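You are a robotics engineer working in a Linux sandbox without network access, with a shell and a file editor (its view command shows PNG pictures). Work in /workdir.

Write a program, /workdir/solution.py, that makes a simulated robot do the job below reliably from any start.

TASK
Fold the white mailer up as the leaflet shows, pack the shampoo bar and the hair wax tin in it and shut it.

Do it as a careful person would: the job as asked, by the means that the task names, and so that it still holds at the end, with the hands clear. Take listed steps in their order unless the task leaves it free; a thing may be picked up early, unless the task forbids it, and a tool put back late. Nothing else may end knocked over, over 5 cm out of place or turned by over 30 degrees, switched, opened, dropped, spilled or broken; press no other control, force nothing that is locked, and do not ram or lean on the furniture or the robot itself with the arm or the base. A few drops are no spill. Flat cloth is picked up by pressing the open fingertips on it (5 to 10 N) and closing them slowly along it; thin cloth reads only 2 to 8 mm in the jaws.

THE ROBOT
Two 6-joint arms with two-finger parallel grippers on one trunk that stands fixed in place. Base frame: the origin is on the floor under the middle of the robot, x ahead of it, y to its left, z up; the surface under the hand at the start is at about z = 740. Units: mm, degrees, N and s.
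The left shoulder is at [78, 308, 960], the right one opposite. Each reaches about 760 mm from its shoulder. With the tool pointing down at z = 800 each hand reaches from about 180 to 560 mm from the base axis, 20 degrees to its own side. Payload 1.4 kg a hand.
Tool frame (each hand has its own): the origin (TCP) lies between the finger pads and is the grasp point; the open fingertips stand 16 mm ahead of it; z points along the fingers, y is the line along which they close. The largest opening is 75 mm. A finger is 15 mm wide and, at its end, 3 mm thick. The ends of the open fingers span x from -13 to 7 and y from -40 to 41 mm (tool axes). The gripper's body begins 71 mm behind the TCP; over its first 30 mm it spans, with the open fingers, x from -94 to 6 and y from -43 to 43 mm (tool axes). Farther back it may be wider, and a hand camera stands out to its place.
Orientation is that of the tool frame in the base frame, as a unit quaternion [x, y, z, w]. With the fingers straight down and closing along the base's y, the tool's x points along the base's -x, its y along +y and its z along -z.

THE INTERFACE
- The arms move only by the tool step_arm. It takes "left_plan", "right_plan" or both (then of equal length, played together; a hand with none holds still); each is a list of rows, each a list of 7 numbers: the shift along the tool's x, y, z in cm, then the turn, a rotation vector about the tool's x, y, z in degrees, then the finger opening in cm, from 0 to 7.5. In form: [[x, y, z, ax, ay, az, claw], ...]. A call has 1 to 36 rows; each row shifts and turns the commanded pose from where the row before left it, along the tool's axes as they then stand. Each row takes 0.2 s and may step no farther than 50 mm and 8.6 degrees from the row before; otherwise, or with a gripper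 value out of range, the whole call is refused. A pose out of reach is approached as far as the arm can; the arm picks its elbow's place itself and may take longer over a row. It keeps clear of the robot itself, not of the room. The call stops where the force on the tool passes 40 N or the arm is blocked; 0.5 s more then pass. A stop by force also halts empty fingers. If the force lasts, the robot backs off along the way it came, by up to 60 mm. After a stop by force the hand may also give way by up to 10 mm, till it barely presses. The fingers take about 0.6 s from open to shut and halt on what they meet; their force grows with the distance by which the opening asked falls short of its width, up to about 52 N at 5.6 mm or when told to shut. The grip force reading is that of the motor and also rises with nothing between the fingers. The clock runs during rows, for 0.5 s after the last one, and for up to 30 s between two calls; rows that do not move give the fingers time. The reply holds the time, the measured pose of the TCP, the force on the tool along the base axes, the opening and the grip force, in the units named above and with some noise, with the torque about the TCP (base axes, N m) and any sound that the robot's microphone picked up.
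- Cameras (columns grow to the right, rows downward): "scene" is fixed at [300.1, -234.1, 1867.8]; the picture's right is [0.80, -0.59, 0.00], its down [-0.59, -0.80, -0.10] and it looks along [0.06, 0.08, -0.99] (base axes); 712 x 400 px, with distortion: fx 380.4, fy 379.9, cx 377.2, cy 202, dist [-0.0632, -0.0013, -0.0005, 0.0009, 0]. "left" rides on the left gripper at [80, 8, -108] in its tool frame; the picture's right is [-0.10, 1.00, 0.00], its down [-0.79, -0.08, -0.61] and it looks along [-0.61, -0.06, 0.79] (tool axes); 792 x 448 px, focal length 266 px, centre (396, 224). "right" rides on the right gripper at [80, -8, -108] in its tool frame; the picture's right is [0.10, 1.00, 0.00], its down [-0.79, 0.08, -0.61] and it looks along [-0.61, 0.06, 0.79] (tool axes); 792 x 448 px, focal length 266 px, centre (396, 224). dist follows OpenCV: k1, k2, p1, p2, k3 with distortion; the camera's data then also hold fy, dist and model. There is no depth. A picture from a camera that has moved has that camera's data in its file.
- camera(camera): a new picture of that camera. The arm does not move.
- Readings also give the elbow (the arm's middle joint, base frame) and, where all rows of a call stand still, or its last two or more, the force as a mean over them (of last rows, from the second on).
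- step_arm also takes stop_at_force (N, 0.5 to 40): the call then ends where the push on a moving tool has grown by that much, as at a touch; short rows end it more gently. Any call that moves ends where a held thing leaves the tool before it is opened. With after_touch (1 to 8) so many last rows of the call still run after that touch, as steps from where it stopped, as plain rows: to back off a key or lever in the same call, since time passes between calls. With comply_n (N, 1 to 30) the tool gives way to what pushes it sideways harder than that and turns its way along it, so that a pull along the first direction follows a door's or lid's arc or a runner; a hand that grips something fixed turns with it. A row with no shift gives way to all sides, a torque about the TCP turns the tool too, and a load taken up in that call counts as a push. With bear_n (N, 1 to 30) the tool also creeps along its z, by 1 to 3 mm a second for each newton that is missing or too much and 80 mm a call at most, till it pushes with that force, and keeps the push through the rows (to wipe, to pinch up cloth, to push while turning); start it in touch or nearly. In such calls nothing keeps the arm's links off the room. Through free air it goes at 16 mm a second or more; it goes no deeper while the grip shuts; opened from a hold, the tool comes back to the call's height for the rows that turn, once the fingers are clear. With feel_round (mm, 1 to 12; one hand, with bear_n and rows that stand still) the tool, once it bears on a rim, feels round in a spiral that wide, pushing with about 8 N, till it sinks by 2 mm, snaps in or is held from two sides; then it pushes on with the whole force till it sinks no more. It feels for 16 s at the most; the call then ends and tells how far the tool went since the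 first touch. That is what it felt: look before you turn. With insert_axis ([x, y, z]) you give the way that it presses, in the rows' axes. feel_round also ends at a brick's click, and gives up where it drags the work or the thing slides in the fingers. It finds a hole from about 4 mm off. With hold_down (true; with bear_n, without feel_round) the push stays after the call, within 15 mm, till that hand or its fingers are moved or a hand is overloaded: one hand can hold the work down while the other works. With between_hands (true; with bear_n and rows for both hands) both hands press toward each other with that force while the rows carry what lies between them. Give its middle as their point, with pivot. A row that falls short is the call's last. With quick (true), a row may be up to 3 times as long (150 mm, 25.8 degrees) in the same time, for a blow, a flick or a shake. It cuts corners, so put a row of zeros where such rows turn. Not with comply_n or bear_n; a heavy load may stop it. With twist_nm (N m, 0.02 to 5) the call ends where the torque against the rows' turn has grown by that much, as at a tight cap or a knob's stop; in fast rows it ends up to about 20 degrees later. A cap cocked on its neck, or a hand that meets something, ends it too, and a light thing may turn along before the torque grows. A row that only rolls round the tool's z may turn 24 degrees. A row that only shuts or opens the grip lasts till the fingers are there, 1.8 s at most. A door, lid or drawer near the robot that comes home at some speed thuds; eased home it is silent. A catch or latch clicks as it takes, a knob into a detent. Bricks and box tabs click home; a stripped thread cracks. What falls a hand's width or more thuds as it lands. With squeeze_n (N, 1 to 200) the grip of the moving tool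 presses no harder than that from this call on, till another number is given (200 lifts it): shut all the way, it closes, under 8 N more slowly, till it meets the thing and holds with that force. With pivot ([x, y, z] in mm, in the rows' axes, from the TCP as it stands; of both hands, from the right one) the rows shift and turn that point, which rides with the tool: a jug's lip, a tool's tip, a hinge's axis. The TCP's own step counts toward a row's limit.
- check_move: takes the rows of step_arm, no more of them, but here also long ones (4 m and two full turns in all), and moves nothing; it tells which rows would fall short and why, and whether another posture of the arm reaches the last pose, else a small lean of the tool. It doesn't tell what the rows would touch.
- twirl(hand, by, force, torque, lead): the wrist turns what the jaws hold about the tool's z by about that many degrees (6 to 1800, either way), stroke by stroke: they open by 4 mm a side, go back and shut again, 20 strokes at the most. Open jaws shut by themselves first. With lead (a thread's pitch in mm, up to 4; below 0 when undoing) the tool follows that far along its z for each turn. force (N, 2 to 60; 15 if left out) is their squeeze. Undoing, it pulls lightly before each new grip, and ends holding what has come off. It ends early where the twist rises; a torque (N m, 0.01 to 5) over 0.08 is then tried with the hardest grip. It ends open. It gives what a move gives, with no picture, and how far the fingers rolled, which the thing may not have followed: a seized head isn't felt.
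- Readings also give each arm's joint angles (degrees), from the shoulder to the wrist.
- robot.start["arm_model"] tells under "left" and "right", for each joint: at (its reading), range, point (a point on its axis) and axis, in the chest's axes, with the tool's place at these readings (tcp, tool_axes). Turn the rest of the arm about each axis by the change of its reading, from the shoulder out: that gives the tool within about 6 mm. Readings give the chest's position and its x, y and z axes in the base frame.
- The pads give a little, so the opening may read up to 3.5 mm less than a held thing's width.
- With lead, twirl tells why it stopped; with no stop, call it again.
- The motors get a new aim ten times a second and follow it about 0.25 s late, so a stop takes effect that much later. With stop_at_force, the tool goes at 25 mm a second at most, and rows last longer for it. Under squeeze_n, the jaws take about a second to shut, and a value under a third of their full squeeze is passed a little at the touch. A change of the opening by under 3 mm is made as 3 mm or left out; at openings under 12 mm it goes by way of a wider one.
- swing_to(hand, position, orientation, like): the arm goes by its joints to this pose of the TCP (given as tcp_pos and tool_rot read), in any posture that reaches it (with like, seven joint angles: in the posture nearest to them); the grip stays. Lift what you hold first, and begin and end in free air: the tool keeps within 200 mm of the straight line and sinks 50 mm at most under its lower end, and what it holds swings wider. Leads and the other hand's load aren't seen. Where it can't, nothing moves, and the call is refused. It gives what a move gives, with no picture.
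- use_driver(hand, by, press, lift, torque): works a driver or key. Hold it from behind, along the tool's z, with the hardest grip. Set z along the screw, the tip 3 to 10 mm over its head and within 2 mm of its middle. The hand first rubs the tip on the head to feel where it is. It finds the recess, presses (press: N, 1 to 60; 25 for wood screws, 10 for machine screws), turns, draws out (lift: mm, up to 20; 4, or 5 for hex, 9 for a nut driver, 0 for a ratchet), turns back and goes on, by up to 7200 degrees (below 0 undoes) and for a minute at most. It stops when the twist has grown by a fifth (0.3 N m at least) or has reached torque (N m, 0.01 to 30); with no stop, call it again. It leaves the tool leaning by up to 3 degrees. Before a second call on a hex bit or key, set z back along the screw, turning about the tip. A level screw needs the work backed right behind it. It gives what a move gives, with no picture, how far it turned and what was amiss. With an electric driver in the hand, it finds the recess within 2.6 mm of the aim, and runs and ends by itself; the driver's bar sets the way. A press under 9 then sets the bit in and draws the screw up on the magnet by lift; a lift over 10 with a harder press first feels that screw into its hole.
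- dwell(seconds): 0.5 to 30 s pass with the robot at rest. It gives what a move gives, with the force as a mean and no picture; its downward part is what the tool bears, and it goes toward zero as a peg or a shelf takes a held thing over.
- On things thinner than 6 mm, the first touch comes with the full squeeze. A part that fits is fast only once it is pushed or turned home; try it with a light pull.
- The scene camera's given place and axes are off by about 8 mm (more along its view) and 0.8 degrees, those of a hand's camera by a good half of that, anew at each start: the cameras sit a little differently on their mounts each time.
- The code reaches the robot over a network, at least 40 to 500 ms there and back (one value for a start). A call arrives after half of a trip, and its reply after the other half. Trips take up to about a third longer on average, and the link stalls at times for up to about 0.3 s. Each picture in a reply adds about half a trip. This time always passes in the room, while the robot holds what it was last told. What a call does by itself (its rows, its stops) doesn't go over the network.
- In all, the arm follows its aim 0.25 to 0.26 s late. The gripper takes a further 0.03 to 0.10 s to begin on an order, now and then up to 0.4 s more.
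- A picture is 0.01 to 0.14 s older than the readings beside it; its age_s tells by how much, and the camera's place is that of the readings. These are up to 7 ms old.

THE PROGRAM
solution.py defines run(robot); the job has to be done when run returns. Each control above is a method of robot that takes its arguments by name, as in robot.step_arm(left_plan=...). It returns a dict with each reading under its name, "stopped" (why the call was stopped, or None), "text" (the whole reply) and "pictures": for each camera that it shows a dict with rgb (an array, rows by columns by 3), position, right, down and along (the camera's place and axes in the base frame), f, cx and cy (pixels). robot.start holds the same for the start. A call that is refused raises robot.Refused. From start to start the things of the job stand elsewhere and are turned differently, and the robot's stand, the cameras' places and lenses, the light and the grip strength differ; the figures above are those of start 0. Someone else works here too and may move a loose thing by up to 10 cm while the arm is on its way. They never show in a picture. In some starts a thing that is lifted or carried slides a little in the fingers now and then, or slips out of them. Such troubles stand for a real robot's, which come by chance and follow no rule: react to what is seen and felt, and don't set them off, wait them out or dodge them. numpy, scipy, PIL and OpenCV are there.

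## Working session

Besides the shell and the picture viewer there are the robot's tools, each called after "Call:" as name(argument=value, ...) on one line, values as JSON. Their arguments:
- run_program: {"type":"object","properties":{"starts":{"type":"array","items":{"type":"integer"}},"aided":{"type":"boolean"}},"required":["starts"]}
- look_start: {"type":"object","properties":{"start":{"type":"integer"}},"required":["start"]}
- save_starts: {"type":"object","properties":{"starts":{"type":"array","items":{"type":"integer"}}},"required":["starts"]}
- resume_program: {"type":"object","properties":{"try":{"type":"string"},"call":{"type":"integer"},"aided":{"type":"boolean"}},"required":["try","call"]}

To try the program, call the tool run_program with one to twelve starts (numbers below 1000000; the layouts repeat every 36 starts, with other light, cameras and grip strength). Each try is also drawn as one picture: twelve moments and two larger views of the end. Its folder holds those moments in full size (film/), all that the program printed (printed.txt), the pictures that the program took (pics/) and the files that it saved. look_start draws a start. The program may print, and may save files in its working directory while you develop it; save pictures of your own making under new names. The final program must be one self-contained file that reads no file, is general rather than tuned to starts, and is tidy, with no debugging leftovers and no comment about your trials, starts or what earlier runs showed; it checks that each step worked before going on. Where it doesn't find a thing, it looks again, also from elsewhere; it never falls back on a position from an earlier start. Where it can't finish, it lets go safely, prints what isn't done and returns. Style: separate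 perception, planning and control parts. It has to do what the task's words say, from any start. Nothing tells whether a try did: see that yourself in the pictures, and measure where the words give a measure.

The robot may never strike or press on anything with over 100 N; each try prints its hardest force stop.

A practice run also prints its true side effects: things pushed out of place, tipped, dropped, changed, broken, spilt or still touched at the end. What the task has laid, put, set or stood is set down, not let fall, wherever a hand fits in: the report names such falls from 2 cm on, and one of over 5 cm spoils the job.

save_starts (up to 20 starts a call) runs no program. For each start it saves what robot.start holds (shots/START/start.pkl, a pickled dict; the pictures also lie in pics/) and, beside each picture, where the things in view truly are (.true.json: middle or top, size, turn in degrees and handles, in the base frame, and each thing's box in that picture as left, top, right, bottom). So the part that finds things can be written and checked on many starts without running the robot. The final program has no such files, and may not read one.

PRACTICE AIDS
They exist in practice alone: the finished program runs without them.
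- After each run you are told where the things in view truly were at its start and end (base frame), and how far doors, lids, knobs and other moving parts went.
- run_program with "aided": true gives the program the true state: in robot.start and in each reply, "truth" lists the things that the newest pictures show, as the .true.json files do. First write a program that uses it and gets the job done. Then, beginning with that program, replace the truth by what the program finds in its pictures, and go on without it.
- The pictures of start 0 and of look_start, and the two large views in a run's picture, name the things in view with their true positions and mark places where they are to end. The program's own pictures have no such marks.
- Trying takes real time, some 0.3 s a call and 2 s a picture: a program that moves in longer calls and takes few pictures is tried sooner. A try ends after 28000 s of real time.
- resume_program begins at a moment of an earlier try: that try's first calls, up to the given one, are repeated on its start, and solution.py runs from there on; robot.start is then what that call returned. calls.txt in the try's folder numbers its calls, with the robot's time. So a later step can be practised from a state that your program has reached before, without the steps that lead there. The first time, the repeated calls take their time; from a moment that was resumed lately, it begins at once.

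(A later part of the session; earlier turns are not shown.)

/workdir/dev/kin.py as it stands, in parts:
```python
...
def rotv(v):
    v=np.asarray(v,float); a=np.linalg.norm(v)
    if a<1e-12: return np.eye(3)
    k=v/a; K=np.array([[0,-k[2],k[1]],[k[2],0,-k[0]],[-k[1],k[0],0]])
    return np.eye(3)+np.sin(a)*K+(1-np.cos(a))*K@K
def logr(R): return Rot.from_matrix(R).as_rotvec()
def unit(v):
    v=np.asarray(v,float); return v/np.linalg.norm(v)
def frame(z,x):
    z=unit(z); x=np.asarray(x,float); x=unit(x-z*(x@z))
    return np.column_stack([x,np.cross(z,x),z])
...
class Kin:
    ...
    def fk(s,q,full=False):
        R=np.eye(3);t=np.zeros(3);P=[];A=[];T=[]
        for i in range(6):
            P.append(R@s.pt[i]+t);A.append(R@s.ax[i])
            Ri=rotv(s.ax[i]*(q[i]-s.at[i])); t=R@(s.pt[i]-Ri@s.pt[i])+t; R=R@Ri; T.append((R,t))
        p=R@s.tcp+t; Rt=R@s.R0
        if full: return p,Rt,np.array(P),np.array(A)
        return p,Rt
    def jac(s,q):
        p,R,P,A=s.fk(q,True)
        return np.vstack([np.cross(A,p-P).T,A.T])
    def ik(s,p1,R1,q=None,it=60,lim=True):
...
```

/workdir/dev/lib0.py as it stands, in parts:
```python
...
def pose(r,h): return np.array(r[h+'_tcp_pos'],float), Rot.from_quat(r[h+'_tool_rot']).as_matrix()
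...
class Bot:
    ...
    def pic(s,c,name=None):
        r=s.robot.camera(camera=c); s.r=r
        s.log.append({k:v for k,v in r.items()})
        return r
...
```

```bash
cd /workdir; cat > dev/model.py <<'EOF'
import cv2

CARD = 3.0

def _mirror(points):
    return [(-x, y) for x, y in points][::-1]

def _arc(cx, cy, r, a0, a1, n):
    return [(cx + r * np.cos(a), cy + r * np.sin(a)) for a in np.radians(np.linspace(a0, a1, n))]

def _panel_table():
    """name -> (parent, point of the crease, direction away from the crease, outline), all on the flat blank."""
    tuck = [(67.5, 212)] + _arc(50.5, 248.7, 17, 0, 90, 5)
    table = {
        'base': (None, (0, 0), (0, 1), [(83.2, -51.5), (83.2, 51.5), (-83.2, 51.5), (-83.2, -51.5)]),
        'front': ('base', (0, -51.5), (0, -1), [(-80, -51.5), (-80, -112)] + _arc(0, -112, 9.5, 180, 0, 5) + [(80, -112), (80, -51.5)]),
        'back': ('base', (0, 51.5), (0, 1), [(80, 51.5), (80, 112.5), (-80, 112.5), (-80, 51.5)]),
        'lid': ('back', (0, 112.5), (0, 1), [(72.1, 112.5), (72.1, 212), (-72.1, 212), (-72.1, 112.5)]),
        'tuck': ('lid', (0, 212), (0, 1), tuck + _mirror(tuck)),
    }
    ear = [(80, 54.8), (124, 54.8), (127.3, 58), (127.3, 95.3), (103, 108.7), (80, 110.5)]
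    sides = {
        'outer': ('base', 83.2, [(83.2, -53), (144.3, -53), (144.3, 53), (83.2, 53)]),
        'top': ('outer', 144.3, [(144.3, -49), (151.1, -49), (151.1, 49), (144.3, 49)]),
        'inner': ('top', 151.1, [(151.1, -49), (209.8, -46), (209.8, 46), (151.1, 49)]),
        'bear': ('back', 80, ear),
        'fear': ('front', 80, [(x, -y) for x, y in ear][::-1]),
        'wing': ('lid', 72.1, [(72.1, 114.5), (85, 117.8), (97, 124.5), (110, 137.5), (123.5, 156), (123.5, 187.5), (72.1, 204)]),
    }
    for tag, s in (('R', 1), ('L', -1)):
        for name, (parent, x, outline) in sides.items():
            table[name + tag] = (parent + tag if parent in sides else parent, (s * x, 0), (s, 0), outline if s > 0 else _mirror(outline))
    return table

PANELS = _panel_table()
NAMES = list(PANELS)
INDEX = {n: i for i, n in enumerate(NAMES)}

def hom(R=None, t=None):
    T = np.eye(4)
    if R is not None: T[:3, :3] = R
    if t is not None: T[:3, 3] = t
    return T

def apply(T, X):
    return np.asarray(X, float) @ T[:3, :3].T + T[:3, 3]

def inv(T):
    return hom(T[:3, :3].T, -T[:3, :3].T @ T[:3, 3])

def panel_poses(angles):
    """Pose of every panel in the mailer's frame for the given crease angles (degrees)."""
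    poses = {}
    for name, (parent, point, out, _) in PANELS.items():
        if parent is None:
            poses[name] = np.eye(4)
            continue
        R = rotv(np.array([out[1], -out[0], 0]) * np.radians(angles.get(name, 0)))
        c = np.array([*point, 0.0])
        poses[name] = poses[parent] @ hom(R, c - R @ c)
    return poses

def inside(outline, xy):
    P = np.asarray(outline, float); Q = np.roll(P, -1, 0)
    x, y = xy[..., 0, None], xy[..., 1, None]
    dy = np.where(Q[:, 1] == P[:, 1], 1e-9, Q[:, 1] - P[:, 1])
    cross = ((P[:, 1] > y) != (Q[:, 1] > y)) & (x < P[:, 0] + (y - P[:, 1]) * (Q[:, 0] - P[:, 0]) / dy)
    return cross.sum(-1) % 2 == 1

def _edge_samples(step=5.0):
    pts, nrm, own, crease = [], [], [], []
    for name, (parent, _, _, outline) in PANELS.items():
        P = np.array(outline, float)
        kin = [n for n in NAMES if n == parent or PANELS[n][0] == name]
        for a, b in zip(P, np.roll(P, -1, 0)):
            length = np.linalg.norm(b - a); d = (b - a) / length
            n = np.array([d[1], -d[0]]); k = max(1, int(round(length / step)))
            for u in (np.arange(k) + 0.5) / k:
                p = a + u * (b - a)
                joined = [m for m in kin if inside(PANELS[m][3], p + 0.5 * n)]
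                pts.append([*p, 0]); nrm.append([*n, 0]); own.append(INDEX[name])
                crease.append(INDEX[joined[0]] if joined else -1)
    for s in (1, -1):
        for y in (-6, 0, 6):
            for x, n in ((74.3, 1), (78.7, -1)):
                pts.append([s * x, y, 0]); nrm.append([s * n, 0, 0]); own.append(0); crease.append(-1)
    return np.array(pts, float), np.array(nrm, float), np.array(own), np.array(crease)

EDGE_P, EDGE_N, EDGE_OWN, EDGE_CREASE = _edge_samples()

class View:
    """A picture with its lens and its nominal pose."""
    def __init__(self, pic):
        self.rgb = np.asarray(pic['rgb'])
        R = np.column_stack([pic['right'], pic['down'], pic['along']]).astype(float)
        u, _, vt = np.linalg.svd(R)
        self.T = hom(u @ vt, np.array(pic['position'], float))
        self.f = np.array([pic['f'], pic.get('fy', pic['f'])], float)
        self.c = np.array([pic['cx'], pic['cy']], float) - 0.5
        self.dist = pic.get('dist')
        img = cv2.GaussianBlur(self.rgb.astype(np.float32), (0, 0), 0.7)
        self.blue = img[..., 2]
        self.img = img

    def pixels(self, Y):
        """Pixels of points given in the camera's frame."""
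        xy = Y[..., :2] / np.maximum(Y[..., 2:], 1e-3)
        if self.dist is not None:
            k1, k2, p1, p2, k3 = self.dist
            x, y = xy[..., 0], xy[..., 1]
            r2 = np.minimum(x * x + y * y, 2.5); s = 1 + r2 * (k1 + r2 * (k2 + r2 * k3))
            xy = np.stack([x * s + 2 * p1 * x * y + p2 * (r2 + 2 * x * x), y * s + p1 * (r2 + 2 * y * y) + 2 * p2 * x * y], -1)
        return xy * self.f + self.c

    def sample(self, image, uv):
        uv = uv.astype(np.float32)
        flat = uv.reshape(-1, uv.shape[-2], 2) if uv.ndim > 2 else uv[None]
        out = cv2.remap(image, flat[..., 0], flat[..., 1], cv2.INTER_LINEAR, borderMode=cv2.BORDER_REPLICATE)
        return out.reshape(uv.shape[:-1] + image.shape[2:])

    def within(self, uv, margin=2):
        h, w = self.blue.shape
        return (uv[..., 0] > margin) & (uv[..., 0] < w - 1 - margin) & (uv[..., 1] > margin) & (uv[..., 1] < h - 1 - margin)
EOF
cat > dev/fit0.py <<'EOF'
def flat_points():
    free=EDGE_CREASE<0
    P=EDGE_P[free].copy(); N=EDGE_N[free]; P[:,2]=CARD/2
    slit=np.zeros(len(P),bool)
    for n in NAMES: slit|=inside(PANELS[n][3],(P+5.5*N)[:,:2])
    return P[~slit],N[~slit]
FP,FN=flat_points()
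def search(view,uv,n,L):
    s=np.arange(-L-3,L+3.01,0.5)
    prof=view.sample(view.blue,uv[:,None]+s[None,:,None]*n[:,None])
    lp=np.log(prof+15)
    g=(prof[:,:-4]-prof[:,4:]); sc=s[2:-2]
    ins=np.concatenate([prof[:,:1].repeat(3,1),prof[:,:-7]],1); out=np.concatenate([prof[:,7:],prof[:,-1:].repeat(3,1)],1)
    white=np.percentile(view.blue,90)
    ok=(ins>0.62*white)&(g>0.06*white)
    peak=np.zeros_like(ok); peak[:,1:-1]=(g[:,1:-1]>=g[:,:-2])&(g[:,1:-1]>g[:,2:])
    score=np.where(ok&peak,np.minimum(g,0.2*white)*np.exp(-0.5*(sc/(0.7*L))**2),0)
    k=score.argmax(1); i=np.arange(len(k)); good=score[i,k]>0
    k=np.clip(k,1,g.shape[1]-2)
    a,b,c=g[i,k-1],g[i,k],g[i,k+1]
    d=sc[k]+0.5*np.clip(0.5*(a-c)/np.minimum(a-2*b+c,-1e-6),-1,1)
    return d,good,out[i,k]<0.3*white
def fit_flat(view,Tc,Tm,Ls=(30,25,20,15,10,6,4,3,3)):
    # returns camera pose
    Tc=Tc.copy(); T0=Tc.copy(); X=apply(Tm,FP); N=FN@Tm[:3,:3].T; Tg=np.cross([0,0,1],N)
    for L in Ls:
        Ti=inv(Tc); Y=apply(Ti,X); uv=view.pixels(Y)
        t=view.pixels(apply(Ti,X+Tg*0.5))-uv; t/=np.linalg.norm(t,axis=1,keepdims=True)+1e-9
        n=np.c_[t[:,1],-t[:,0]]; n*=np.sign(((view.pixels(apply(Ti,X+N*0.5))-uv)*n).sum(1))[:,None]
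        ok=view.within(uv)&(Y[:,2]>30)
        d,good,dark=search(view,uv,n,L); ok&=good
        if L>6: ok&=~dark
        Jm=np.zeros((len(X),6))
        for j in range(6):
            v=np.zeros(6); v[j]=1e-3 if j<3 else 0.1
            Jm[:,j]=((view.pixels(Y-np.cross(v[:3],Y)-v[3:])-uv)*n).sum(1)/v[j]
        D=inv(T0)@Tc; x0=np.r_[logr(D[:3,:3]),D[:3,3]]; Pi=np.diag([1/0.08**2]*3+[1/12.**2]*3)*(L/3)**2*3
        x=np.zeros(6)
        for it in range(6):
            r=d-Jm@x; w=ok/(1+(r/max(0.5,L/(3+it)))**2)**(1 if it<2 else 2)
            H=(Jm*w[:,None]).T@Jm; x=np.linalg.solve(H+Pi,(Jm*w[:,None]).T@d-Pi@x0)
        Tc=Tc@hom(rotv(x[:3]),x[3:])
    r=d-Jm@x; inl=ok&(np.abs(r)<1)
    return Tc,H,inl.sum(),ok.sum(),np.sqrt(np.mean(r[inl]**2)),(r,inl)
def draw(view,Tc,Tm,angles={},img=None,col=(0,0,255),s=1):
    img=cv2.resize(view.rgb[:,:,::-1],None,fx=s,fy=s,interpolation=cv2.INTER_CUBIC) if img is None else img
    PP=panel_poses(angles)
    for n in NAMES:
        T=inv(Tc)@Tm@PP[n]; P=np.array([[x,y,0] for x,y in PANELS[n][3]],float)
        P[:,2]=1.5*np.sign(inv(T)[2,3])
        Y=apply(T,P)
        for a,b in zip(Y,np.roll(Y,-1,0)):
            if a[2]>20 and b[2]>20:
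                u=(view.pixels(np.array([a,b]))+0.5)*s-0.5
                cv2.line(img,tuple((u[0]*16).astype(int).tolist()),tuple((u[1]*16).astype(int).tolist()),col,1,cv2.LINE_AA,4)
    return img
EOF
cat > tmp/t.py <<'EOF'
for f in('kin','model','fit0'): exec(open(f'dev/{f}.py').read())
import pickle,time
PS=np.load('tmp/poses.npy'); out={}; ims=[]; allr=[]
for s in(25,1,10):
    log=pickle.load(open(f'runs/008_start{s}/log.pkl','rb'))
    Tm=hom(rotv([0,0,PS[s,2]]),[*PS[s,:2],741.5]); res=[]
    for r in log[:-2]:
        (h,pic),=r['pictures'].items(); v=View(pic)
        Tc,H,ni,no,rms,(rr,inl)=fit_flat(v,v.T,Tm)
        D=Tc@inv(v.T)
        if s==25: print(s,h,ni,no,round(rms,2),np.degrees(logr(D[:3,:3])).round(1),(Tc[:3,3]-v.T[:3,3]).round(1))
        res.append(dict(h=h,Tc=Tc,Tn=v.T,H=H,ni=ni,no=no,r={k:x for k,x in r.items() if k not in('pictures','truth','text')}))
        if s==25 and len(res)%8==1: ims.append(draw(v,Tc,Tm))
    out[s]=(res,log[-1])
pickle.dump(out,open('tmp/cal.pkl','wb'))
cv2.imwrite('tmp/a.png',np.vstack([np.hstack(ims[i:i+2]) for i in(0,2,4)]))
EOF
time python3 tmp/t.py
```

```text
25 right 235 249 0.28 [ 1.9  0.  -4.1] [-5.1 -6.  -2.3]
25 right 163 175 0.29 [ 2.2 -0.2 -3.6] [-5.3 -6.5 -2.1]
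25 right 147 155 0.27 [ 0.3  0.  -4.3] [ 3.6  2.5 -0.5]
25 right 185 190 0.31 [ 0.1 -0.2 -4.6] [-7.3 -1.7 -0.8]
25 right 185 196 0.31 [-2.4 -1.  -3.8] [-1.2  5.5 -0.6]
25 right 123 130 0.23 [ 1.4 -1.3 -4.2] [-1.9  3.7 -3.5]
25 right 135 147 0.3 [ 2.1  1.3 -3.3] [-2.3 -7.5 -4. ]
25 right 288 299 0.29 [-0.8  0.6 -4.4] [-7.1 -2.6  1.3]
25 right 161 169 0.29 [-0.5  1.3 -4.1] [0.3 3.5 0.8]
25 right 184 196 0.28 [-0.2  1.  -4.5] [6.3 0.9 0.7]
25 right 273 284 0.25 [-0.7  2.2 -3.7] [-7.1 -1.4  1.5]
25 right 207 224 0.3 [ 0.2 -0.3 -4.7] [-6.6 -1.2  0.3]
25 right 159 176 0.25 [-0.3 -0.2 -4.5] [-6.5  1.8  0.9]
25 right 224 236 0.32 [-1.7  2.6 -3.5] [1.6 2.2 3. ]
25 right 185 208 0.28 [ 2.3  0.9 -3.8] [-6.6 -0.5 -1.8]
25 right 148 158 0.29 [-0.8 -0.5 -4.7] [-5.3 -3.5  0.9]
25 right 128 140 0.27 [-0.3  1.7 -3.9] [ 5.   0.6 -0.1]
25 right 204 222 0.22 [-0.9  2.1 -4.2] [-6.  -5.6  0.9]
25 right 163 180 0.3 [-1.4  0.6 -4.2] [ 2.   4.8 -0. ]
25 right 272 285 0.24 [ 1.4  1.9 -3.8] [-7.6  0.  -1.3]
25 right 236 248 0.27 [-1.7  0.5 -4.5] [-5.1  1.   2.2]
25 right 225 242 0.29 [-1.4  2.8 -3. ] [ 5.1  1.8 -1.5]
25 left 162 173 0.37 [-0.3 -1.6 -2.2] [-4.5 -5.4 -6.7]
25 left 205 216 0.34 [-0.3 -2.1 -2. ] [-5.1 -7.1 -4.9]
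25 left 244 263 0.33 [ 0.4 -2.4 -2.3] [ 0.9 -6.1 -6.1]
25 left 178 183 0.27 [ 0.3 -1.3 -1.9] [-3.   1.  -9.6]
25 left 214 228 0.28 [ 0.9 -3.1 -1.6] [ 2.8 -6.9 -0.6]
25 left 201 228 0.35 [-0.  -3.  -2.6] [ -7.4  -0.9 -14. ]
25 left 225 243 0.34 [ 0.1 -3.1 -2.2] [-2.2 -9.9 -1.4]
25 left 237 251 0.32 [-0.4 -2.8 -2.4] [-1.8 -7.9 -7.1]
25 left 183 192 0.26 [ 0.6 -2.2 -1.8] [-0.3 -0.2 -9.6]
25 left 210 227 0.32 [-0.8 -3.1 -2.6] [ -1.3  -6.  -12.1]
25 left 125 133 0.29 [-0.2 -2.5 -2.6] [ -4.2   2.  -13.1]
25 left 178 185 0.25 [ 0.4 -2.7 -2.1] [  1.2  -2.3 -10.5]
25 left 138 146 0.31 [-0.1 -2.9 -2.3] [ -4.7   0.2 -13.9]
25 left 124 134 0.3 [-1.3 -2.4 -2.3] [ -2.3  -5.6 -15.2]
25 left 210 225 0.31 [ 0.2 -2.2 -2.3] [-1.8 -7.7 -5. ]
25 left 223 249 0.33 [ 0.1 -2.5 -2.2] [ -3.   -0.3 -13.2]
25 left 171 179 0.28 [-0.1 -1.8 -2.4] [ -0.5  -1.2 -12. ]
25 left 198 213 0.3 [ 0.2 -2.7 -2.3] [ 1.3 -7.  -6. ]
25 left 127 132 0.27 [-0.8 -2.4 -2. ] [-3.8 -6.3 -6.8]
25 left 182 201 0.32 [ 0.7 -1.8 -1.6] [-0.3 -4.9 -2.8]
25 left 138 146 0.22 [ 0.9 -2.9 -2.1] [ 1.4 -5.  -9.1]
25 left 169 178 0.28 [-0.1 -1.5 -2.1] [-3.3  1.8 -9. ]
real	0m4.011s
user	0m3.981s
sys	0m0.159s
```

View /workdir/tmp/a.png

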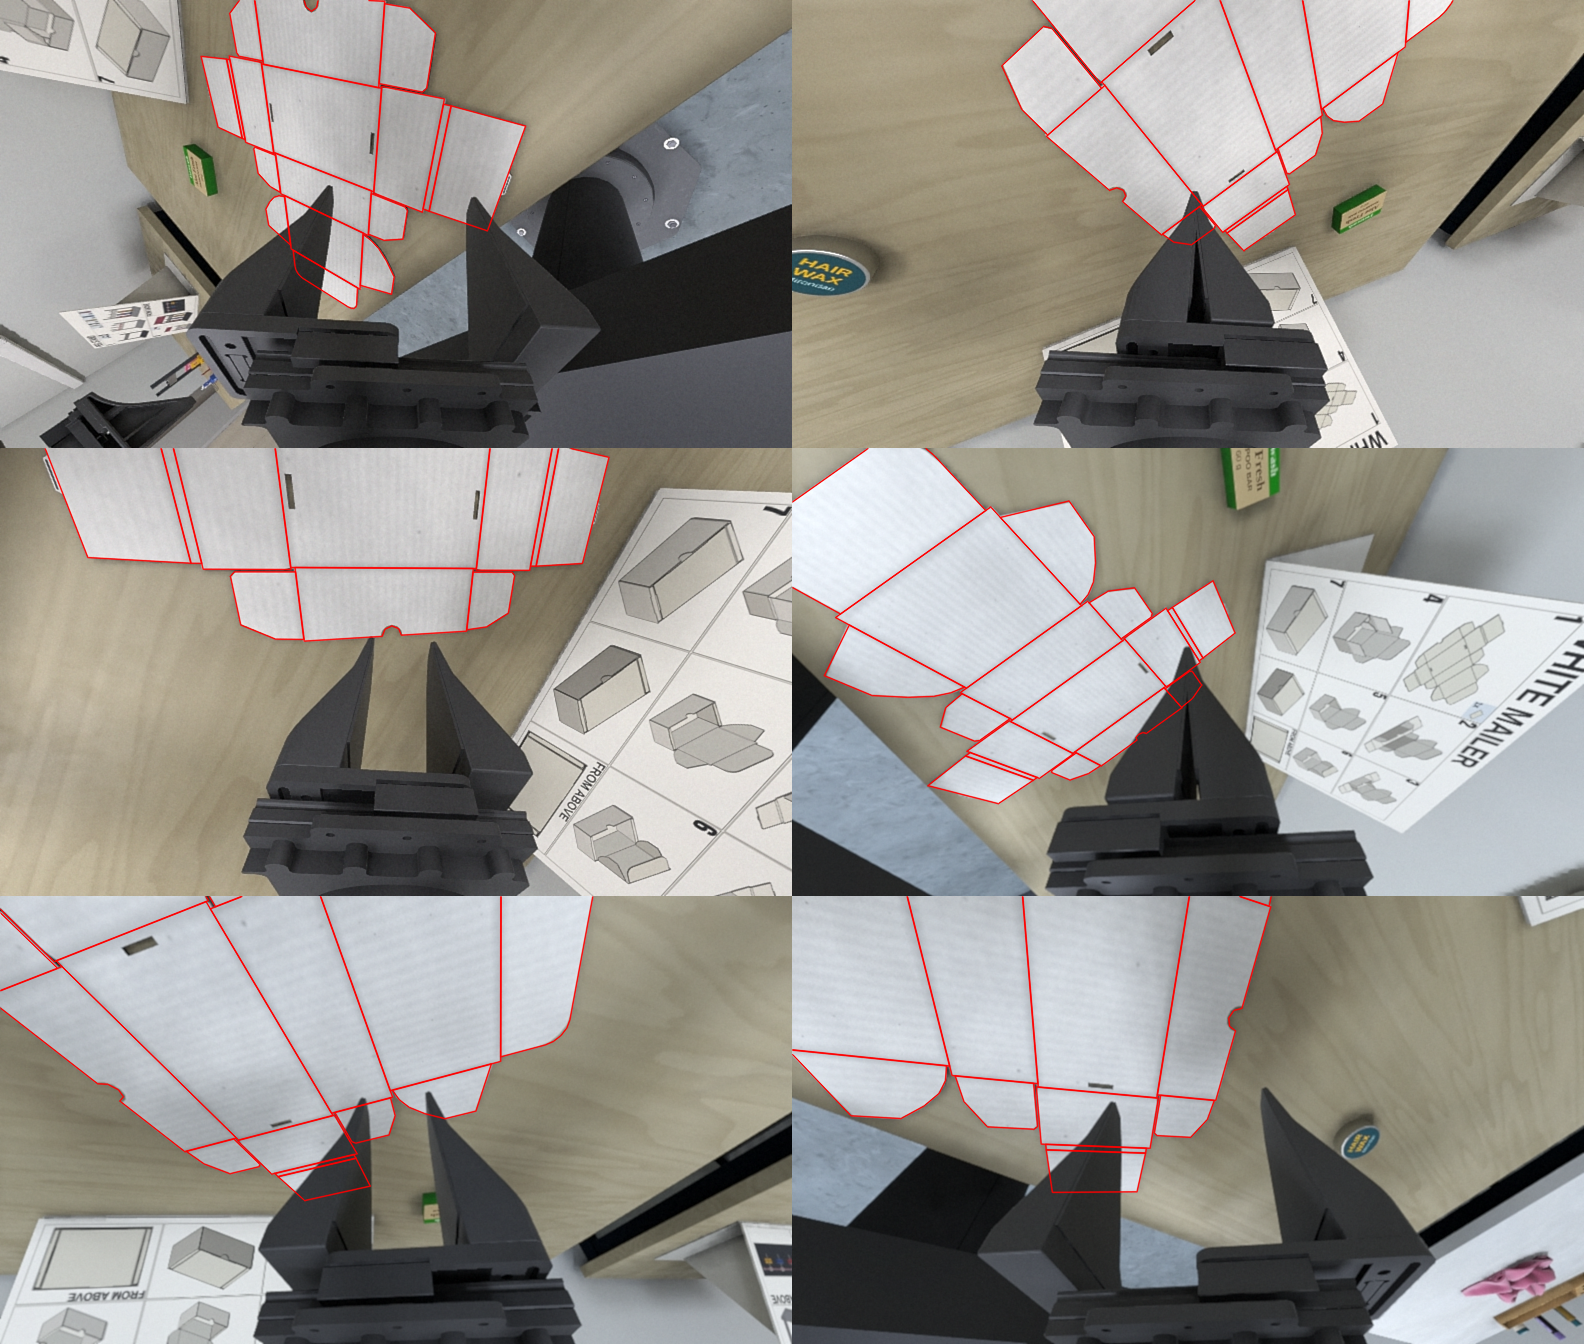

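```bash
cd /workdir; cat > tmp/t2.py <<'EOF'
for f in('kin','model','fit0'): exec(open(f'dev/{f}.py').read())
import pickle
from scipy.optimize import least_squares
np.set_printoptions(suppress=True,linewidth=200)
D=pickle.load(open('tmp/cal.pkl','rb'))
for s,(res,start) in D.items():
  for h in('right','left'):
    k=Kin(start,h); O=[o for o in res if o['h']==h and o['ni']>100 and o['ni']>0.8*o['no']]
    for o in O:
        r=o['r']; o['q']=np.radians(np.array(r[h+'_joint angles'])[J])
        o['Tt']=hom(Rot.from_quat(r[h+'_tool_rot']).as_matrix(),r[h+'_tcp_pos'])
        p,R=k.fk(o['q']); o['fkerr']=np.r_[p-o['Tt'][:3,3],np.degrees(logr(R@o['Tt'][:3,:3].T))]
        o['C']=inv(o['Tt'])@o['Tn']; o['J']=k.jac(o['q'])
    print(s,h,len(O),'fk err',np.array([o['fkerr'] for o in O]).std(0).round(2),'cam in tool',np.array([o['C'][:3,3] for o in O]).mean(0).round(2),np.array([o['C'][:3,3] for o in O]).std(0).round(2))
    def pred(x,o,mode):
        dq=np.radians(x[:6]).copy()
        if mode>=1:
            g=o['J'][2,:]/300.
            dq[1:5]+=np.radians(x[12:16])*g[1:5]
        if mode>=2:
            dq+=np.radians(x[16:22])*(o['q']-k.at)
        p0,R0=k.fk(o['q']); p1,R1=k.fk(o['q']+dq)
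        T=hom(R1,p1)@inv(hom(R0,p0))@o['Tn']
        return T@hom(rotv(np.radians(x[6:9])),x[9:12])
    def err(x,o,mode):
        E=inv(o['Tc'])@pred(x,o,mode); return np.r_[logr(E[:3,:3]),E[:3,3]]
    for mode,n in((0,12),(1,16),(2,22)):
        def f(x):
            return np.concatenate([err(x,o,mode)*np.r_[[57.3*4]*3,[1]*3] for o in O]+[x[:6]/3,x[6:9]/0.5,x[9:12]/4,x[12:]/3])
        r=least_squares(f,np.zeros(n)); E=np.array([err(r.x,o,mode) for o in O])
        tip=np.array([apply(pred(r.x,o,mode)@inv(o['C']),[0,0,16])-apply(o['Tc']@inv(o['C']),[0,0,16]) for o in O])
        print('  ',mode,r.x.round(1),'res',np.degrees(E[:,:3]).std(0).round(2),E[:,3:].std(0).round(2),'tip',tip.std(0).round(2))
EOF
time python3 tmp/t2.py
```

```text
Traceback (most recent call last):
  File "/workdir/tmp/t2.py", line 10, in <module>
    r=o['r']; o['q']=np.radians(np.array(r[h+'_joint angles'])[J])
                                         ~^^^^^^^^^^^^^^^^^^^
KeyError: 'right_joint angles'

real	0m0.398s
user	0m0.513s
sys	0m0.063s
```

```bash
cd /workdir; python3 -c "
import pickle
l=pickle.load(open('runs/008_start25/log.pkl','rb'))
print({k:v for k,v in l[0].items() if k not in('truth','pictures')})"
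```

```text
{'stopped': None, 'text': 'taken', 'taken': ''}
```

```bash
cd /workdir; python3 - <<'EOF'
s=open('tmp/t2.py').read()
s=s.replace("""        r=o['r']; o['q']=np.radians(np.array(r[h+'_joint angles'])[J])
        o['Tt']=hom(Rot.from_quat(r[h+'_tool_rot']).as_matrix(),r[h+'_tcp_pos'])
""","""        o['Tt']=o['Tn']@inv(CAM[h]); o['q'],e=k.ik(o['Tt'][:3,3],o['Tt'][:3,:3],np.radians([20 if h=='right' else 20,40,80,60,90,0]),it=200); assert e<1,e
""").replace("for s,(res,start)","""def cam(h):
    sg=1 if h=='left' else -1
    return hom(frame([-0.61,-0.06*sg,0.79],[-0.1*sg,1,0]),[80,8*sg,-108])
CAM={}
for h in('left','right'):
    Cs=[]
    for s in range(36):
        r=pickle.load(open(f'shots/{s}/start.pkl','rb')); Cs.append(inv(hom(Rot.from_quat(r[h+'_tool_rot']).as_matrix(),r[h+'_tcp_pos']))@View(r['pictures'][h]).T)
    Cs=np.array(Cs); CAM[h]=hom(Rot.from_matrix(Cs[:,:3,:3]).mean().as_matrix(),np.median(Cs[:,:3,3],0)); print(h,CAM[h].round(4).tolist())
for s,(res,start)""")
open('tmp/t2.py','w').write(s)
EOF
time python3 tmp/t2.py
```

```text
left [[-0.0974, -0.787, -0.6092, 79.827], [0.9952, -0.0772, -0.0595, 7.8436], [-0.0002, -0.6121, 0.7908, -108.2244], [0.0, 0.0, 0.0, 1.0]]
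right [[0.0974, -0.7871, -0.6091, 79.7497], [0.9952, 0.077, 0.0597, -7.7592], [-0.0001, -0.6121, 0.7908, -108.2422], [0.0, 0.0, 0.0, 1.0]]
25 right 22 fk err [0.   0.01 0.   0.   0.   0.  ] cam in tool [  79.75   -7.76 -108.24] [0. 0. 0.]
   0 [-0.2 -0.1  0.4 -0.3  0.7  4.   0.1 -0.4 -0.  -2.5  1.5 -0. ] res [0.2  0.17 0.14] [0.59 0.76 0.68] tip [0.82 0.94 0.68]
   1 [-0.2 -0.7  0.7 -0.3  0.7  4.1  0.2 -0.4 -0.1 -2.6  1.2  0.2 -0.4  0.3 -0.9 -0.6] res [0.16 0.15 0.1 ] [0.58 0.66 0.64] tip [0.72 0.91 0.5 ]
   2 [ 0.2 -0.1  0.3 -0.5  0.6  4.1  0.1 -0.4 -0.1 -2.6  1.6  0.   0.1 -0.2 -0.4  0.2 -0.3  0.1 -0.3 -0.2 -0.5  0. ] res [0.15 0.14 0.11] [0.57 0.53 0.48] tip [0.58 0.77 0.4 ]
25 left 22 fk err [0. 0. 0. 0. 0. 0.] cam in tool [  79.83    7.84 -108.22] [0. 0. 0.]
   0 [ 1.1 -1.   2.1 -3.   1.2 -1.4 -0.2  0.1  0.2 -0.9 -2.8  6.8] res [0.22 0.27 0.26] [1.92 1.83 1.3 ] tip [1.2  2.03 1.54]
   1 [ 1.1 -2.7  3.  -2.8  1.2 -1.4 -0.2  0.1  0.2 -1.  -3.4  7.7 -1.1  1.2 -1.5 -0.1] res [0.2  0.27 0.24] [1.69 1.55 1.37] tip [1.15 1.91 0.97]
   2 [ 1.4 -1.6  3.6 -3.7  1.2 -1.5 -0.2  0.2  0.2 -1.2 -1.8  6.2 -0.4  1.  -1.1  0.6 -0.3 -0.9 -1.2 -0.8 -0.4  0. ] res [0.2  0.24 0.22] [1.2  1.28 1.29] tip [1.16 1.26 1.05]
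1 right 22 fk err [0.01 0.01 0.   0.   0.   0.  ] cam in tool [  79.75   -7.76 -108.24] [0. 0. 0.]
   0 [-0.1  1.4 -2.2  2.6  0.5 -2.1  0.2  0.2  0.1 -1.6 -1.7  3.9] res [0.19 0.19 0.12] [2.06 2.02 1.39] tip [1.94 2.35 1.06]
   1 [-0.1  1.5 -2.6  2.6  0.5 -2.1  0.3  0.1  0.1 -1.8 -2.1  4.   0.1 -0.4 -1.1 -0.4] res [0.13 0.17 0.14] [1.91 1.94 1.38] tip [1.51 2.29 1.  ]
   2 [ 1.   1.7 -3.1  2.8  0.5 -2.1  0.3  0.2  0.1 -2.2 -1.   2.5  0.1 -0.6 -1.4 -1.3 -0.9  0.5  0.7  0.7  0.4  0.1] res [0.13 0.22 0.24] [1.3  1.21 1.09] tip [0.91 1.29 1.16]
1 left 22 fk err [0.01 0.01 0.01 0.   0.   0.  ] cam in tool [  79.83    7.84 -108.22] [0. 0. 0.]
   0 [ 1.  -0.2  0.7 -1.2  2.3  1.  -0.1  0.3  0.1  2.5 -0.4 -3.3] res [0.17 0.19 0.15] [1.   0.98 0.71] tip [0.8  1.01 0.75]
   1 [ 1.  -1.3  0.9 -1.2  2.4  1.1 -0.   0.3  0.1  2.3 -0.8 -2.9 -0.6  0.3 -0.6 -0.7] res [0.15 0.17 0.14] [0.89 0.89 0.69] tip [0.77 0.93 0.59]
   2 [ 1.  -0.6  0.5 -1.4  2.4  1.1 -0.1  0.3  0.1  2.3 -0.6 -2.8 -0.2 -0.3  0.4  0.3 -0.  -0.  -0.4 -0.6 -0.6  0. ] res [0.15 0.15 0.13] [0.8  0.83 0.72] tip [0.86 0.76 0.54]
10 right 22 fk err [0.01 0.01 0.   0.   0.   0.  ] cam in tool [  79.75   -7.76 -108.24] [0. 0. 0.]
   0 [ 0.4 -0.3  0.8 -1.   1.1 -1.8 -0.2  0.3 -0.1  5.9  0.2 -5.8] res [0.27 0.33 0.24] [0.99 1.21 1.32] tip [1.11 1.57 1.28]
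   1 [ 0.4 -0.8  0.4 -0.9  1.1 -1.7 -0.1  0.2 -0.1  5.7 -0.3 -5.2 -0.3 -0.4 -0.9  0.4] res [0.24 0.27 0.23] [0.91 1.01 1.18] tip [0.95 1.35 1.1 ]
   2 [ 0.4 -0.4 -0.  -1.   1.1 -1.7 -0.1  0.2 -0.1  5.8 -0.4 -5.2  0.1 -0.9 -0.6 -0.2  0.   0.1 -0.3 -0.3  0.4  0. ] res [0.24 0.26 0.21] [0.87 1.02 1.17] tip [0.99 1.31 1.11]
10 left 22 fk err [0.01 0.01 0.01 0.   0.   0.  ] cam in tool [  79.83    7.84 -108.22] [0. 0. 0.]
   0 [ 1.4 -1.3  2.6 -3.8  0.9 -1.1 -0.1 -0.3 -0.3  2.9  2.8  3.9] res [0.39 0.38 0.33] [2.74 2.35 2.08] tip [1.66 2.54 2.09]
   1 [ 1.4 -3.8  4.1 -3.8  1.  -1.   0.  -0.4 -0.4  2.5  2.1  5.  -1.6  1.6 -1.2 -1.1] res [0.38 0.39 0.3 ] [2.31 1.88 2.07] tip [1.38 2.43 1.22]
   2 [ 1.  -3.5  4.5 -4.5  1.  -1.1 -0.1 -0.4 -0.3  2.2  2.8  5.  -1.4  1.3 -0.2  0.4  0.3 -1.2 -1.2 -1.1 -0.8 -0. ] res [0.38 0.35 0.32] [1.7  1.68 2.12] tip [1.74 1.7  1.4 ]
real	0m14.722s
user	0m14.747s
sys	0m0.152s
```

```bash
cd /workdir; cat > tmp/t3.py <<'EOF'
for f in('kin','model','fit0'): exec(open(f'dev/{f}.py').read())
import pickle
np.set_printoptions(suppress=True,linewidth=220)
D=pickle.load(open('tmp/cal.pkl','rb'))
def cam(h):
    sg=1 if h=='left' else -1
    return hom(frame([-0.6092,-0.0596*sg,0.7908],[-0.0974*sg,0.9952,0]),[79.8,7.8*sg,-108.2])
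def skew(v): return np.array([[0,-v[2],v[1]],[v[2],0,-v[0]],[-v[1],v[0],0]])
sets=[]
for s,(res,start) in D.items():
  for h in('right','left'):
    k=Kin(start,h); O=[o for o in res if o['h']==h]; qp=k.at; rows=[]
    for o in O:
        Tt=o['Tn']@inv(cam(h)); q,e=k.ik(Tt[:3,3],Tt[:3,:3],np.radians([20,40,80,60,90,0]),it=200)
        Jm=k.jac(q); pc=o['Tn'][:3,3]; d=pc-Tt[:3,3]
        y=np.r_[o['Tc'][:3,3]-pc,logr(o['Tc'][:3,:3]@o['Tn'][:3,:3].T)]
        S=np.eye(6); S[:3,3:]=-skew(d); Jc=S@Jm*np.pi/180; Rc=o['Tn'][:3,:3]; Z=np.zeros((3,3))
        p,R,P,A=k.fk(q,True)
        F={'off':(Jc,3),'cam':(np.block([[Rc*4,Z],[Z,Rc*0.008]]),1)}
        F['grav']=(Jc[:,1:5]*Jm[2,1:5]/300,2)
        F['gain']=(Jc*(q-k.at),1)
        F['back']=(Jc*np.sign(q-qp),0.5); qp=q
        F['wt']=(np.vstack([np.eye(3),Z]),8)
        F['wr']=(S[:,3:]*np.pi/180,3)
        F['tr']=(S[:,3:]@Tt[:3,:3]*np.pi/180,3)
        F['len']=(np.vstack([np.array([unit(P[i+1]-P[i]) for i in(1,2,3)]).T,np.zeros((3,3))]),3)
        F['sin']=(np.hstack([Jc*np.sin(q),Jc*np.cos(q)]),1)
        F['sin2']=(np.hstack([Jc*np.sin(2*q),Jc*np.cos(2*q)]),1)
        rows.append((y,F,Tt,d))
    sets.append((s,h,rows))
Wt=np.r_[[1]*3,[57.3*4]*3]
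def trial(keys,show=False):
    tot=[]
    for s,h,rows in sets:
        A=[np.hstack([F[k][0]*F[k][1] for k in keys])*Wt[:,None] for y,F,_,_ in rows]; Y=[y*Wt for y,_,_,_ in rows]
        E=[]
        for i in range(len(A)):
            Ai=np.vstack(A[:i]+A[i+1:]); Yi=np.concatenate(Y[:i]+Y[i+1:])
            x=np.linalg.solve(Ai.T@Ai+0.5*np.eye(Ai.shape[1]),Ai.T@Yi); e=(Y[i]-A[i]@x)/Wt
            E.append(np.r_[e[:3]+np.cross(e[3:],-rows[i][3]),np.degrees(e[3:])])
        E=np.array(E); tot.append([np.sqrt((E[:,:3]**2).mean()),np.sqrt((E[:,3:]**2).mean())])
        if show: print(s,h,(x*np.concatenate([[rows[0][1][k][1]]*rows[0][1][k][0].shape[1] for k in keys])).round(1))
    tot=np.array(tot); print(keys,'LOO tip',tot[:,0].round(2),'deg',tot[:,1].round(2))
for ks in(['off','cam'],['cam','wt','wr'],['cam','wt','wr','tr'],['off','cam','wt'],['off','cam','wt','wr'],['off','cam','wt','back'],['off','cam','wt','grav'],['off','cam','wt','gain'],['off','cam','len'],['off','cam','wt','len'],['off','cam','sin'],['off','cam','wt','sin'],['off','cam','wt','grav','back']): trial(ks)
trial(['off','cam','wt'],True)
EOF
time python3 tmp/t3.py
```

```text
['off', 'cam'] LOO tip [0.89 1.79 2.14 0.99 1.46 2.44] deg [0.19 0.27 0.18 0.19 0.31 0.4 ]
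['cam', 'wt', 'wr'] LOO tip [1.04 1.83 2.01 1.74 1.45 2.29] deg [0.2  0.26 0.35 0.4  0.19 0.48]
['cam', 'wt', 'wr', 'tr'] LOO tip [1.04 1.83 2.01 1.74 1.45 2.29] deg [0.2  0.26 0.35 0.4  0.19 0.48]
['off', 'cam', 'wt'] LOO tip [0.92 1.23 1.09 0.84 1.44 1.27] deg [0.19 0.19 0.19 0.15 0.27 0.18]
['off', 'cam', 'wt', 'wr'] LOO tip [0.87 1.16 1.03 0.82 1.22 1.21] deg [0.18 0.16 0.16 0.15 0.18 0.16]
['off', 'cam', 'wt', 'back'] LOO tip [0.81 0.99 1.   0.76 1.4  1.13] deg [0.19 0.19 0.18 0.15 0.27 0.18]
['off', 'cam', 'wt', 'grav'] LOO tip [0.84 1.14 1.02 0.76 1.33 1.21] deg [0.16 0.18 0.16 0.12 0.26 0.15]
['off', 'cam', 'wt', 'gain'] LOO tip [0.71 0.83 0.93 0.62 1.36 0.92] deg [0.16 0.17 0.17 0.13 0.28 0.17]
['off', 'cam', 'len'] LOO tip [0.84 1.29 1.8  0.89 1.38 1.76] deg [0.19 0.26 0.18 0.19 0.31 0.38]
['off', 'cam', 'wt', 'len'] LOO tip [0.73 0.9  0.9  0.64 1.21 1.02] deg [0.19 0.19 0.18 0.15 0.26 0.18]
['off', 'cam', 'sin'] LOO tip [0.79 1.48 1.47 0.89 1.41 1.94] deg [0.17 0.27 0.28 0.16 0.28 0.42]
['off', 'cam', 'wt', 'sin'] LOO tip [0.75 0.84 0.87 0.61 1.25 0.84] deg [0.17 0.17 0.17 0.12 0.26 0.15]
['off', 'cam', 'wt', 'grav', 'back'] LOO tip [0.7  0.89 0.95 0.7  1.27 1.09] deg [0.16 0.17 0.15 0.12 0.26 0.17]
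25 right [-0.1 -0.   0.4 -0.3  0.7  4.1 -0.7  0.4  0.1  0.3 -0.8 -0.1 -0.  -0.6  0.5]
25 left [ 0.1  0.   0.1 -2.2  1.1 -2.4 -0.3 -0.8  2.  -0.5  0.2  0.4 -9.3 -1.6 -0.3]
1 right [-0.   0.2  0.1  1.7  0.5 -2.1 -0.5 -0.   0.4  0.3  0.4  0.3  6.9  3.5 -1. ]
1 left [ 0.5 -0.1  0.4 -1.2  2.2  0.6  0.6 -0.2 -0.8 -0.3  0.6  0.2 -3.7 -2.2  0.1]
10 right [-0.1 -0.2  1.1 -1.2  1.  -2.3  1.5  0.1 -1.7 -0.4  0.5 -0.2 -1.6  3.6  0.9]
10 left [ -0.    0.2   0.1  -3.1   0.6  -2.3   0.6   0.4   1.4  -0.3  -0.8  -0.6 -13.9  -2.    1.2]
['off', 'cam', 'wt'] LOO tip [0.92 1.23 1.09 0.84 1.44 1.27] deg [0.19 0.19 0.19 0.15 0.27 0.18]
real	0m0.658s
user	0m0.791s
sys	0m0.055s
```

```bash
cd /workdir; cat > tmp/t.py <<'EOF'
import pickle,cv2,numpy as np
log=pickle.load(open('runs/008_start25/log.pkl','rb'))
ims=[]
for i in (0,2):
    im=log[i]['pictures']['right']['rgb'][160:448,170:630,::-1]
    im=(255*(im/255.)**0.55).astype('uint8'); im=cv2.resize(im,None,fx=3,fy=3,interpolation=cv2.INTER_CUBIC)
    for x in range(200,630,50): cv2.line(im,((x-170)*3+1,0),((x-170)*3+1,900),(255,0,0),1); cv2.putText(im,str(x),((x-170)*3,12),0,0.5,(255,0,0))
    for y in range(200,448,50): cv2.line(im,(0,(y-160)*3+1),(1500,(y-160)*3+1),(255,0,0),1); cv2.putText(im,str(y),(0,(y-160)*3),0,0.5,(255,0,0))
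    ims.append(im)
cv2.imwrite('tmp/a.png',np.vstack(ims))
EOF
python3 tmp/t.py
```

```text
(no output)
```

View /workdir/tmp/a.png

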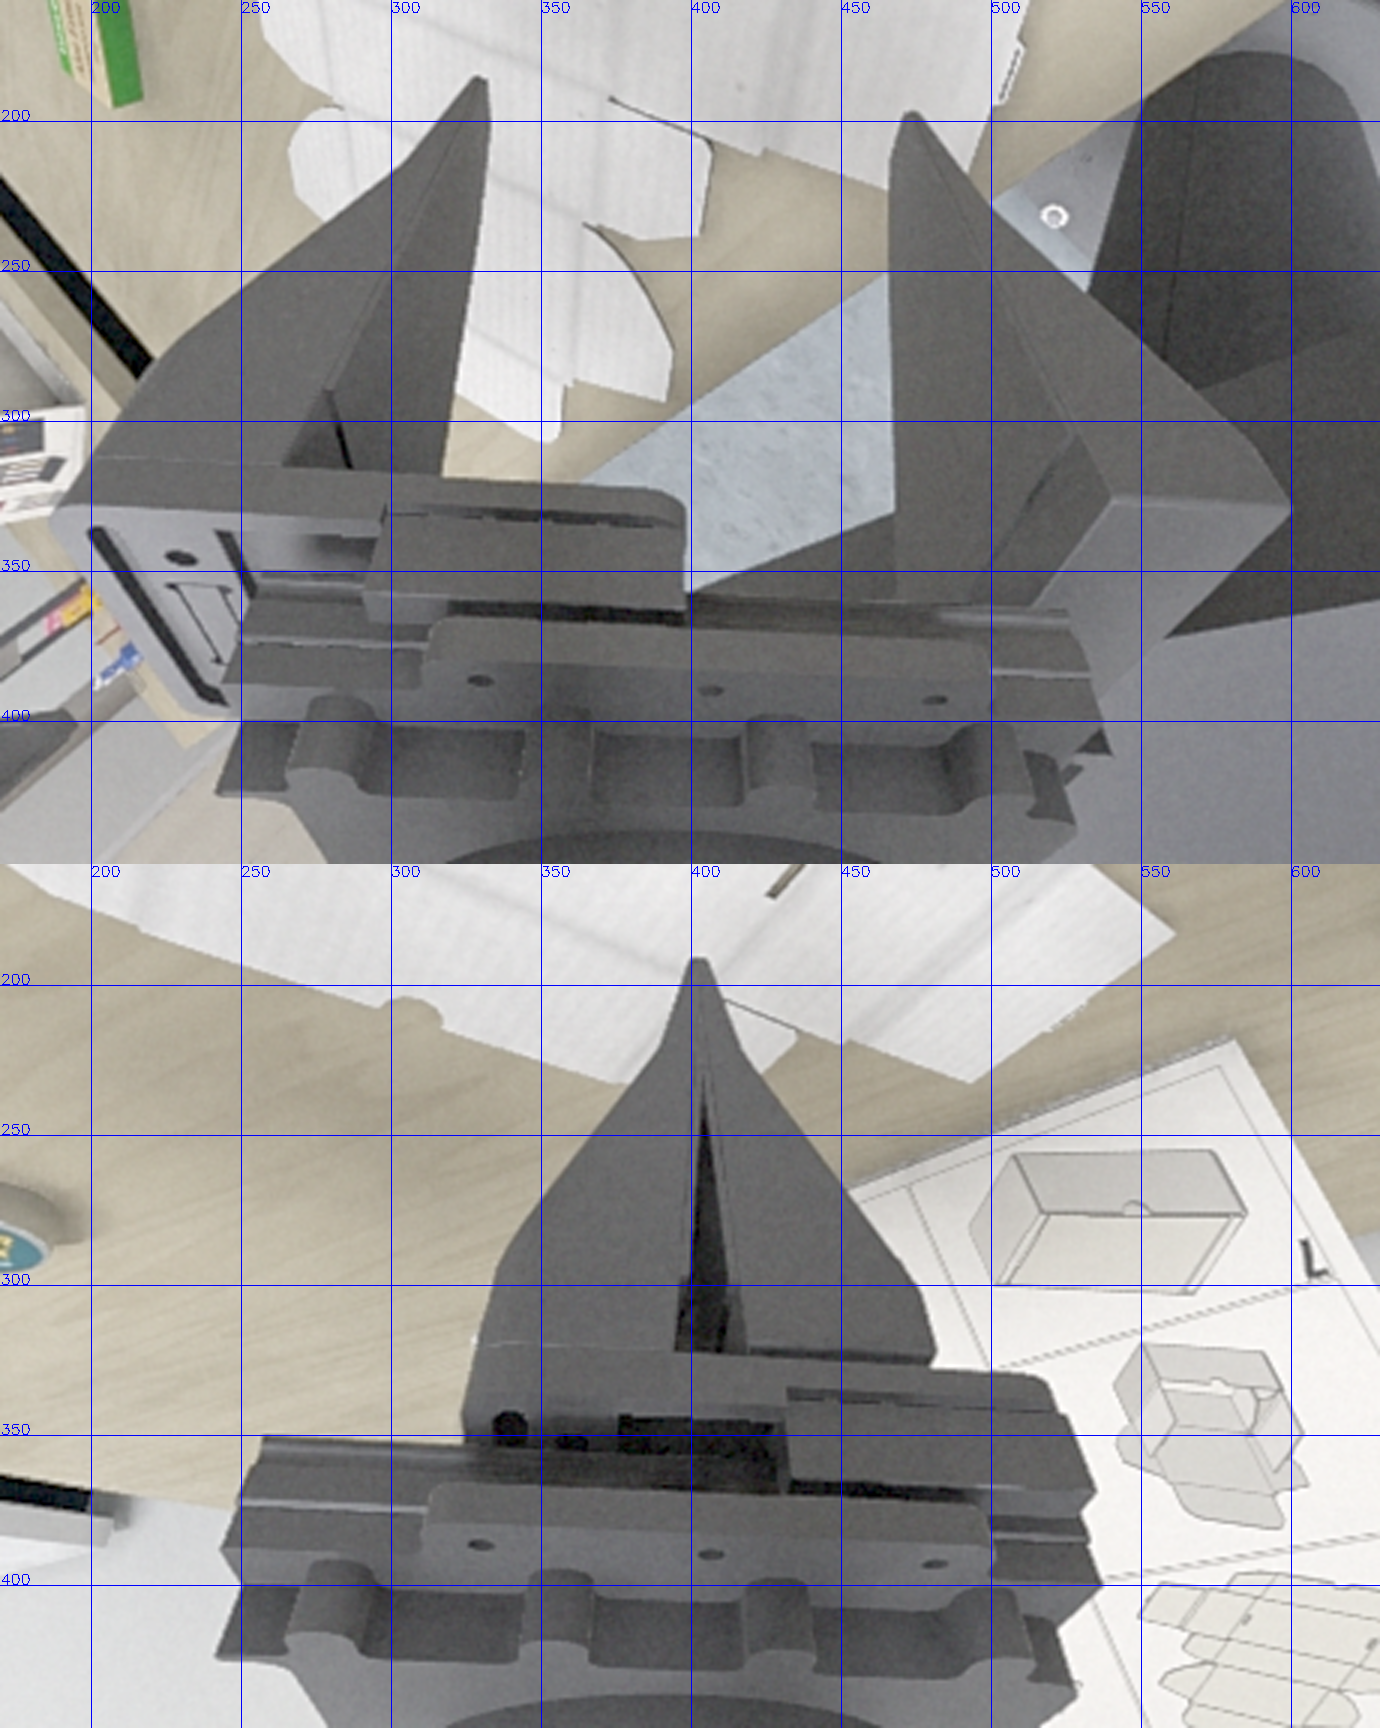

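```bash
cd /workdir; cat > tmp/t.py <<'EOF'
for f in('kin','model'): exec(open(f'dev/{f}.py').read())
import pickle
np.set_printoptions(suppress=True,linewidth=220)
def cam(h):
    sg=1 if h=='left' else -1
    return hom(frame([-0.6092,-0.0596*sg,0.7908],[-0.0974*sg,0.9952,0]),[79.8,7.8*sg,-108.2])
C=cam('right')
def ray(X,Y,off): return C[:3,:3]@np.array([(170+(X-1)/3-395.5)/265.7,(160+(Y-off-1)/3-223.5)/265.7,1])
for n,a,b,s in [('tip',(472,78),(691,958),-1),('kink',(400,170),(660,1048),-1),('shoulder',(175,345),(500,1262),-1),('root',(88,455),(475,1342),-1),('inroot',(283,465),(675,1350),-1),('plate',(50,512),(462,1412),-1),('plateend',(680,500),(1052,1395),-1),
  ('tipR',(918,114),(707,959),1),('kinkR',(990,203),(742,1052),1),('shoulderR',(1255,445),(920,1290),1),('rootR',(1290,510),(935,1360),1),('inrootR',(1112,497),(748,1352),1)]:
    r1=ray(*a,0); r2=ray(*b,864); o1=C[:3,3]-[0,s*37.5,0]; o2=C[:3,3]
    t=np.linalg.lstsq(np.c_[r1,-r2],o2-o1,rcond=None)[0]; print(n,(o1+t[0]*r1).round(1),(o2+t[1]*r2).round(1))
im=cv2.imread('runs/007_start25/pics/007_right.png')[::-1,::-1][120:350,0:320]
im=cv2.resize((255*(im/255.)**0.5).astype('uint8'),None,fx=4,fy=4,interpolation=cv2.INTER_CUBIC)
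im2=cv2.imread('runs/005_start25/pics/017_right.png')[0:150,370:690]
im2=cv2.resize((255*(im2/255.)**0.5).astype('uint8'),None,fx=4,fy=4,interpolation=cv2.INTER_CUBIC)
cv2.imwrite('tmp/a.png',np.vstack([im,im2]))
EOF
python3 tmp/t.py
```

```text
tip [ 8.9  1.5 11. ] [ 9.2  1.5 11.3]
kink [  8.5  -3.4 -15.6] [  9.2  -3.5 -15. ]
shoulder [  5.1 -20.5 -47.1] [  3.  -20.9 -50. ]
root [  6.4 -21.1 -62.3] [  6.3 -21.1 -62.4]
inroot [  9.4  -1.2 -64.1] [  9.4  -1.2 -64.1]
plate [  6.7 -20.8 -68.5] [  6.1 -20.9 -69.6]
plateend [  8.6  36.9 -65. ] [  8.1  36.9 -65.9]
tipR [ 9.   4.3 11.4] [ 9.2  4.3 11.5]
kinkR [ 10.2   8.6 -14.8] [  9.7   8.6 -15.1]
shoulderR [ 11.   24.9 -56.2] [ 10.9  24.9 -56.3]
rootR [ 10.1  24.9 -63.4] [  9.8  24.9 -63.8]
inrootR [ 10.1   6.  -63. ] [  9.5   6.1 -63.9]
```

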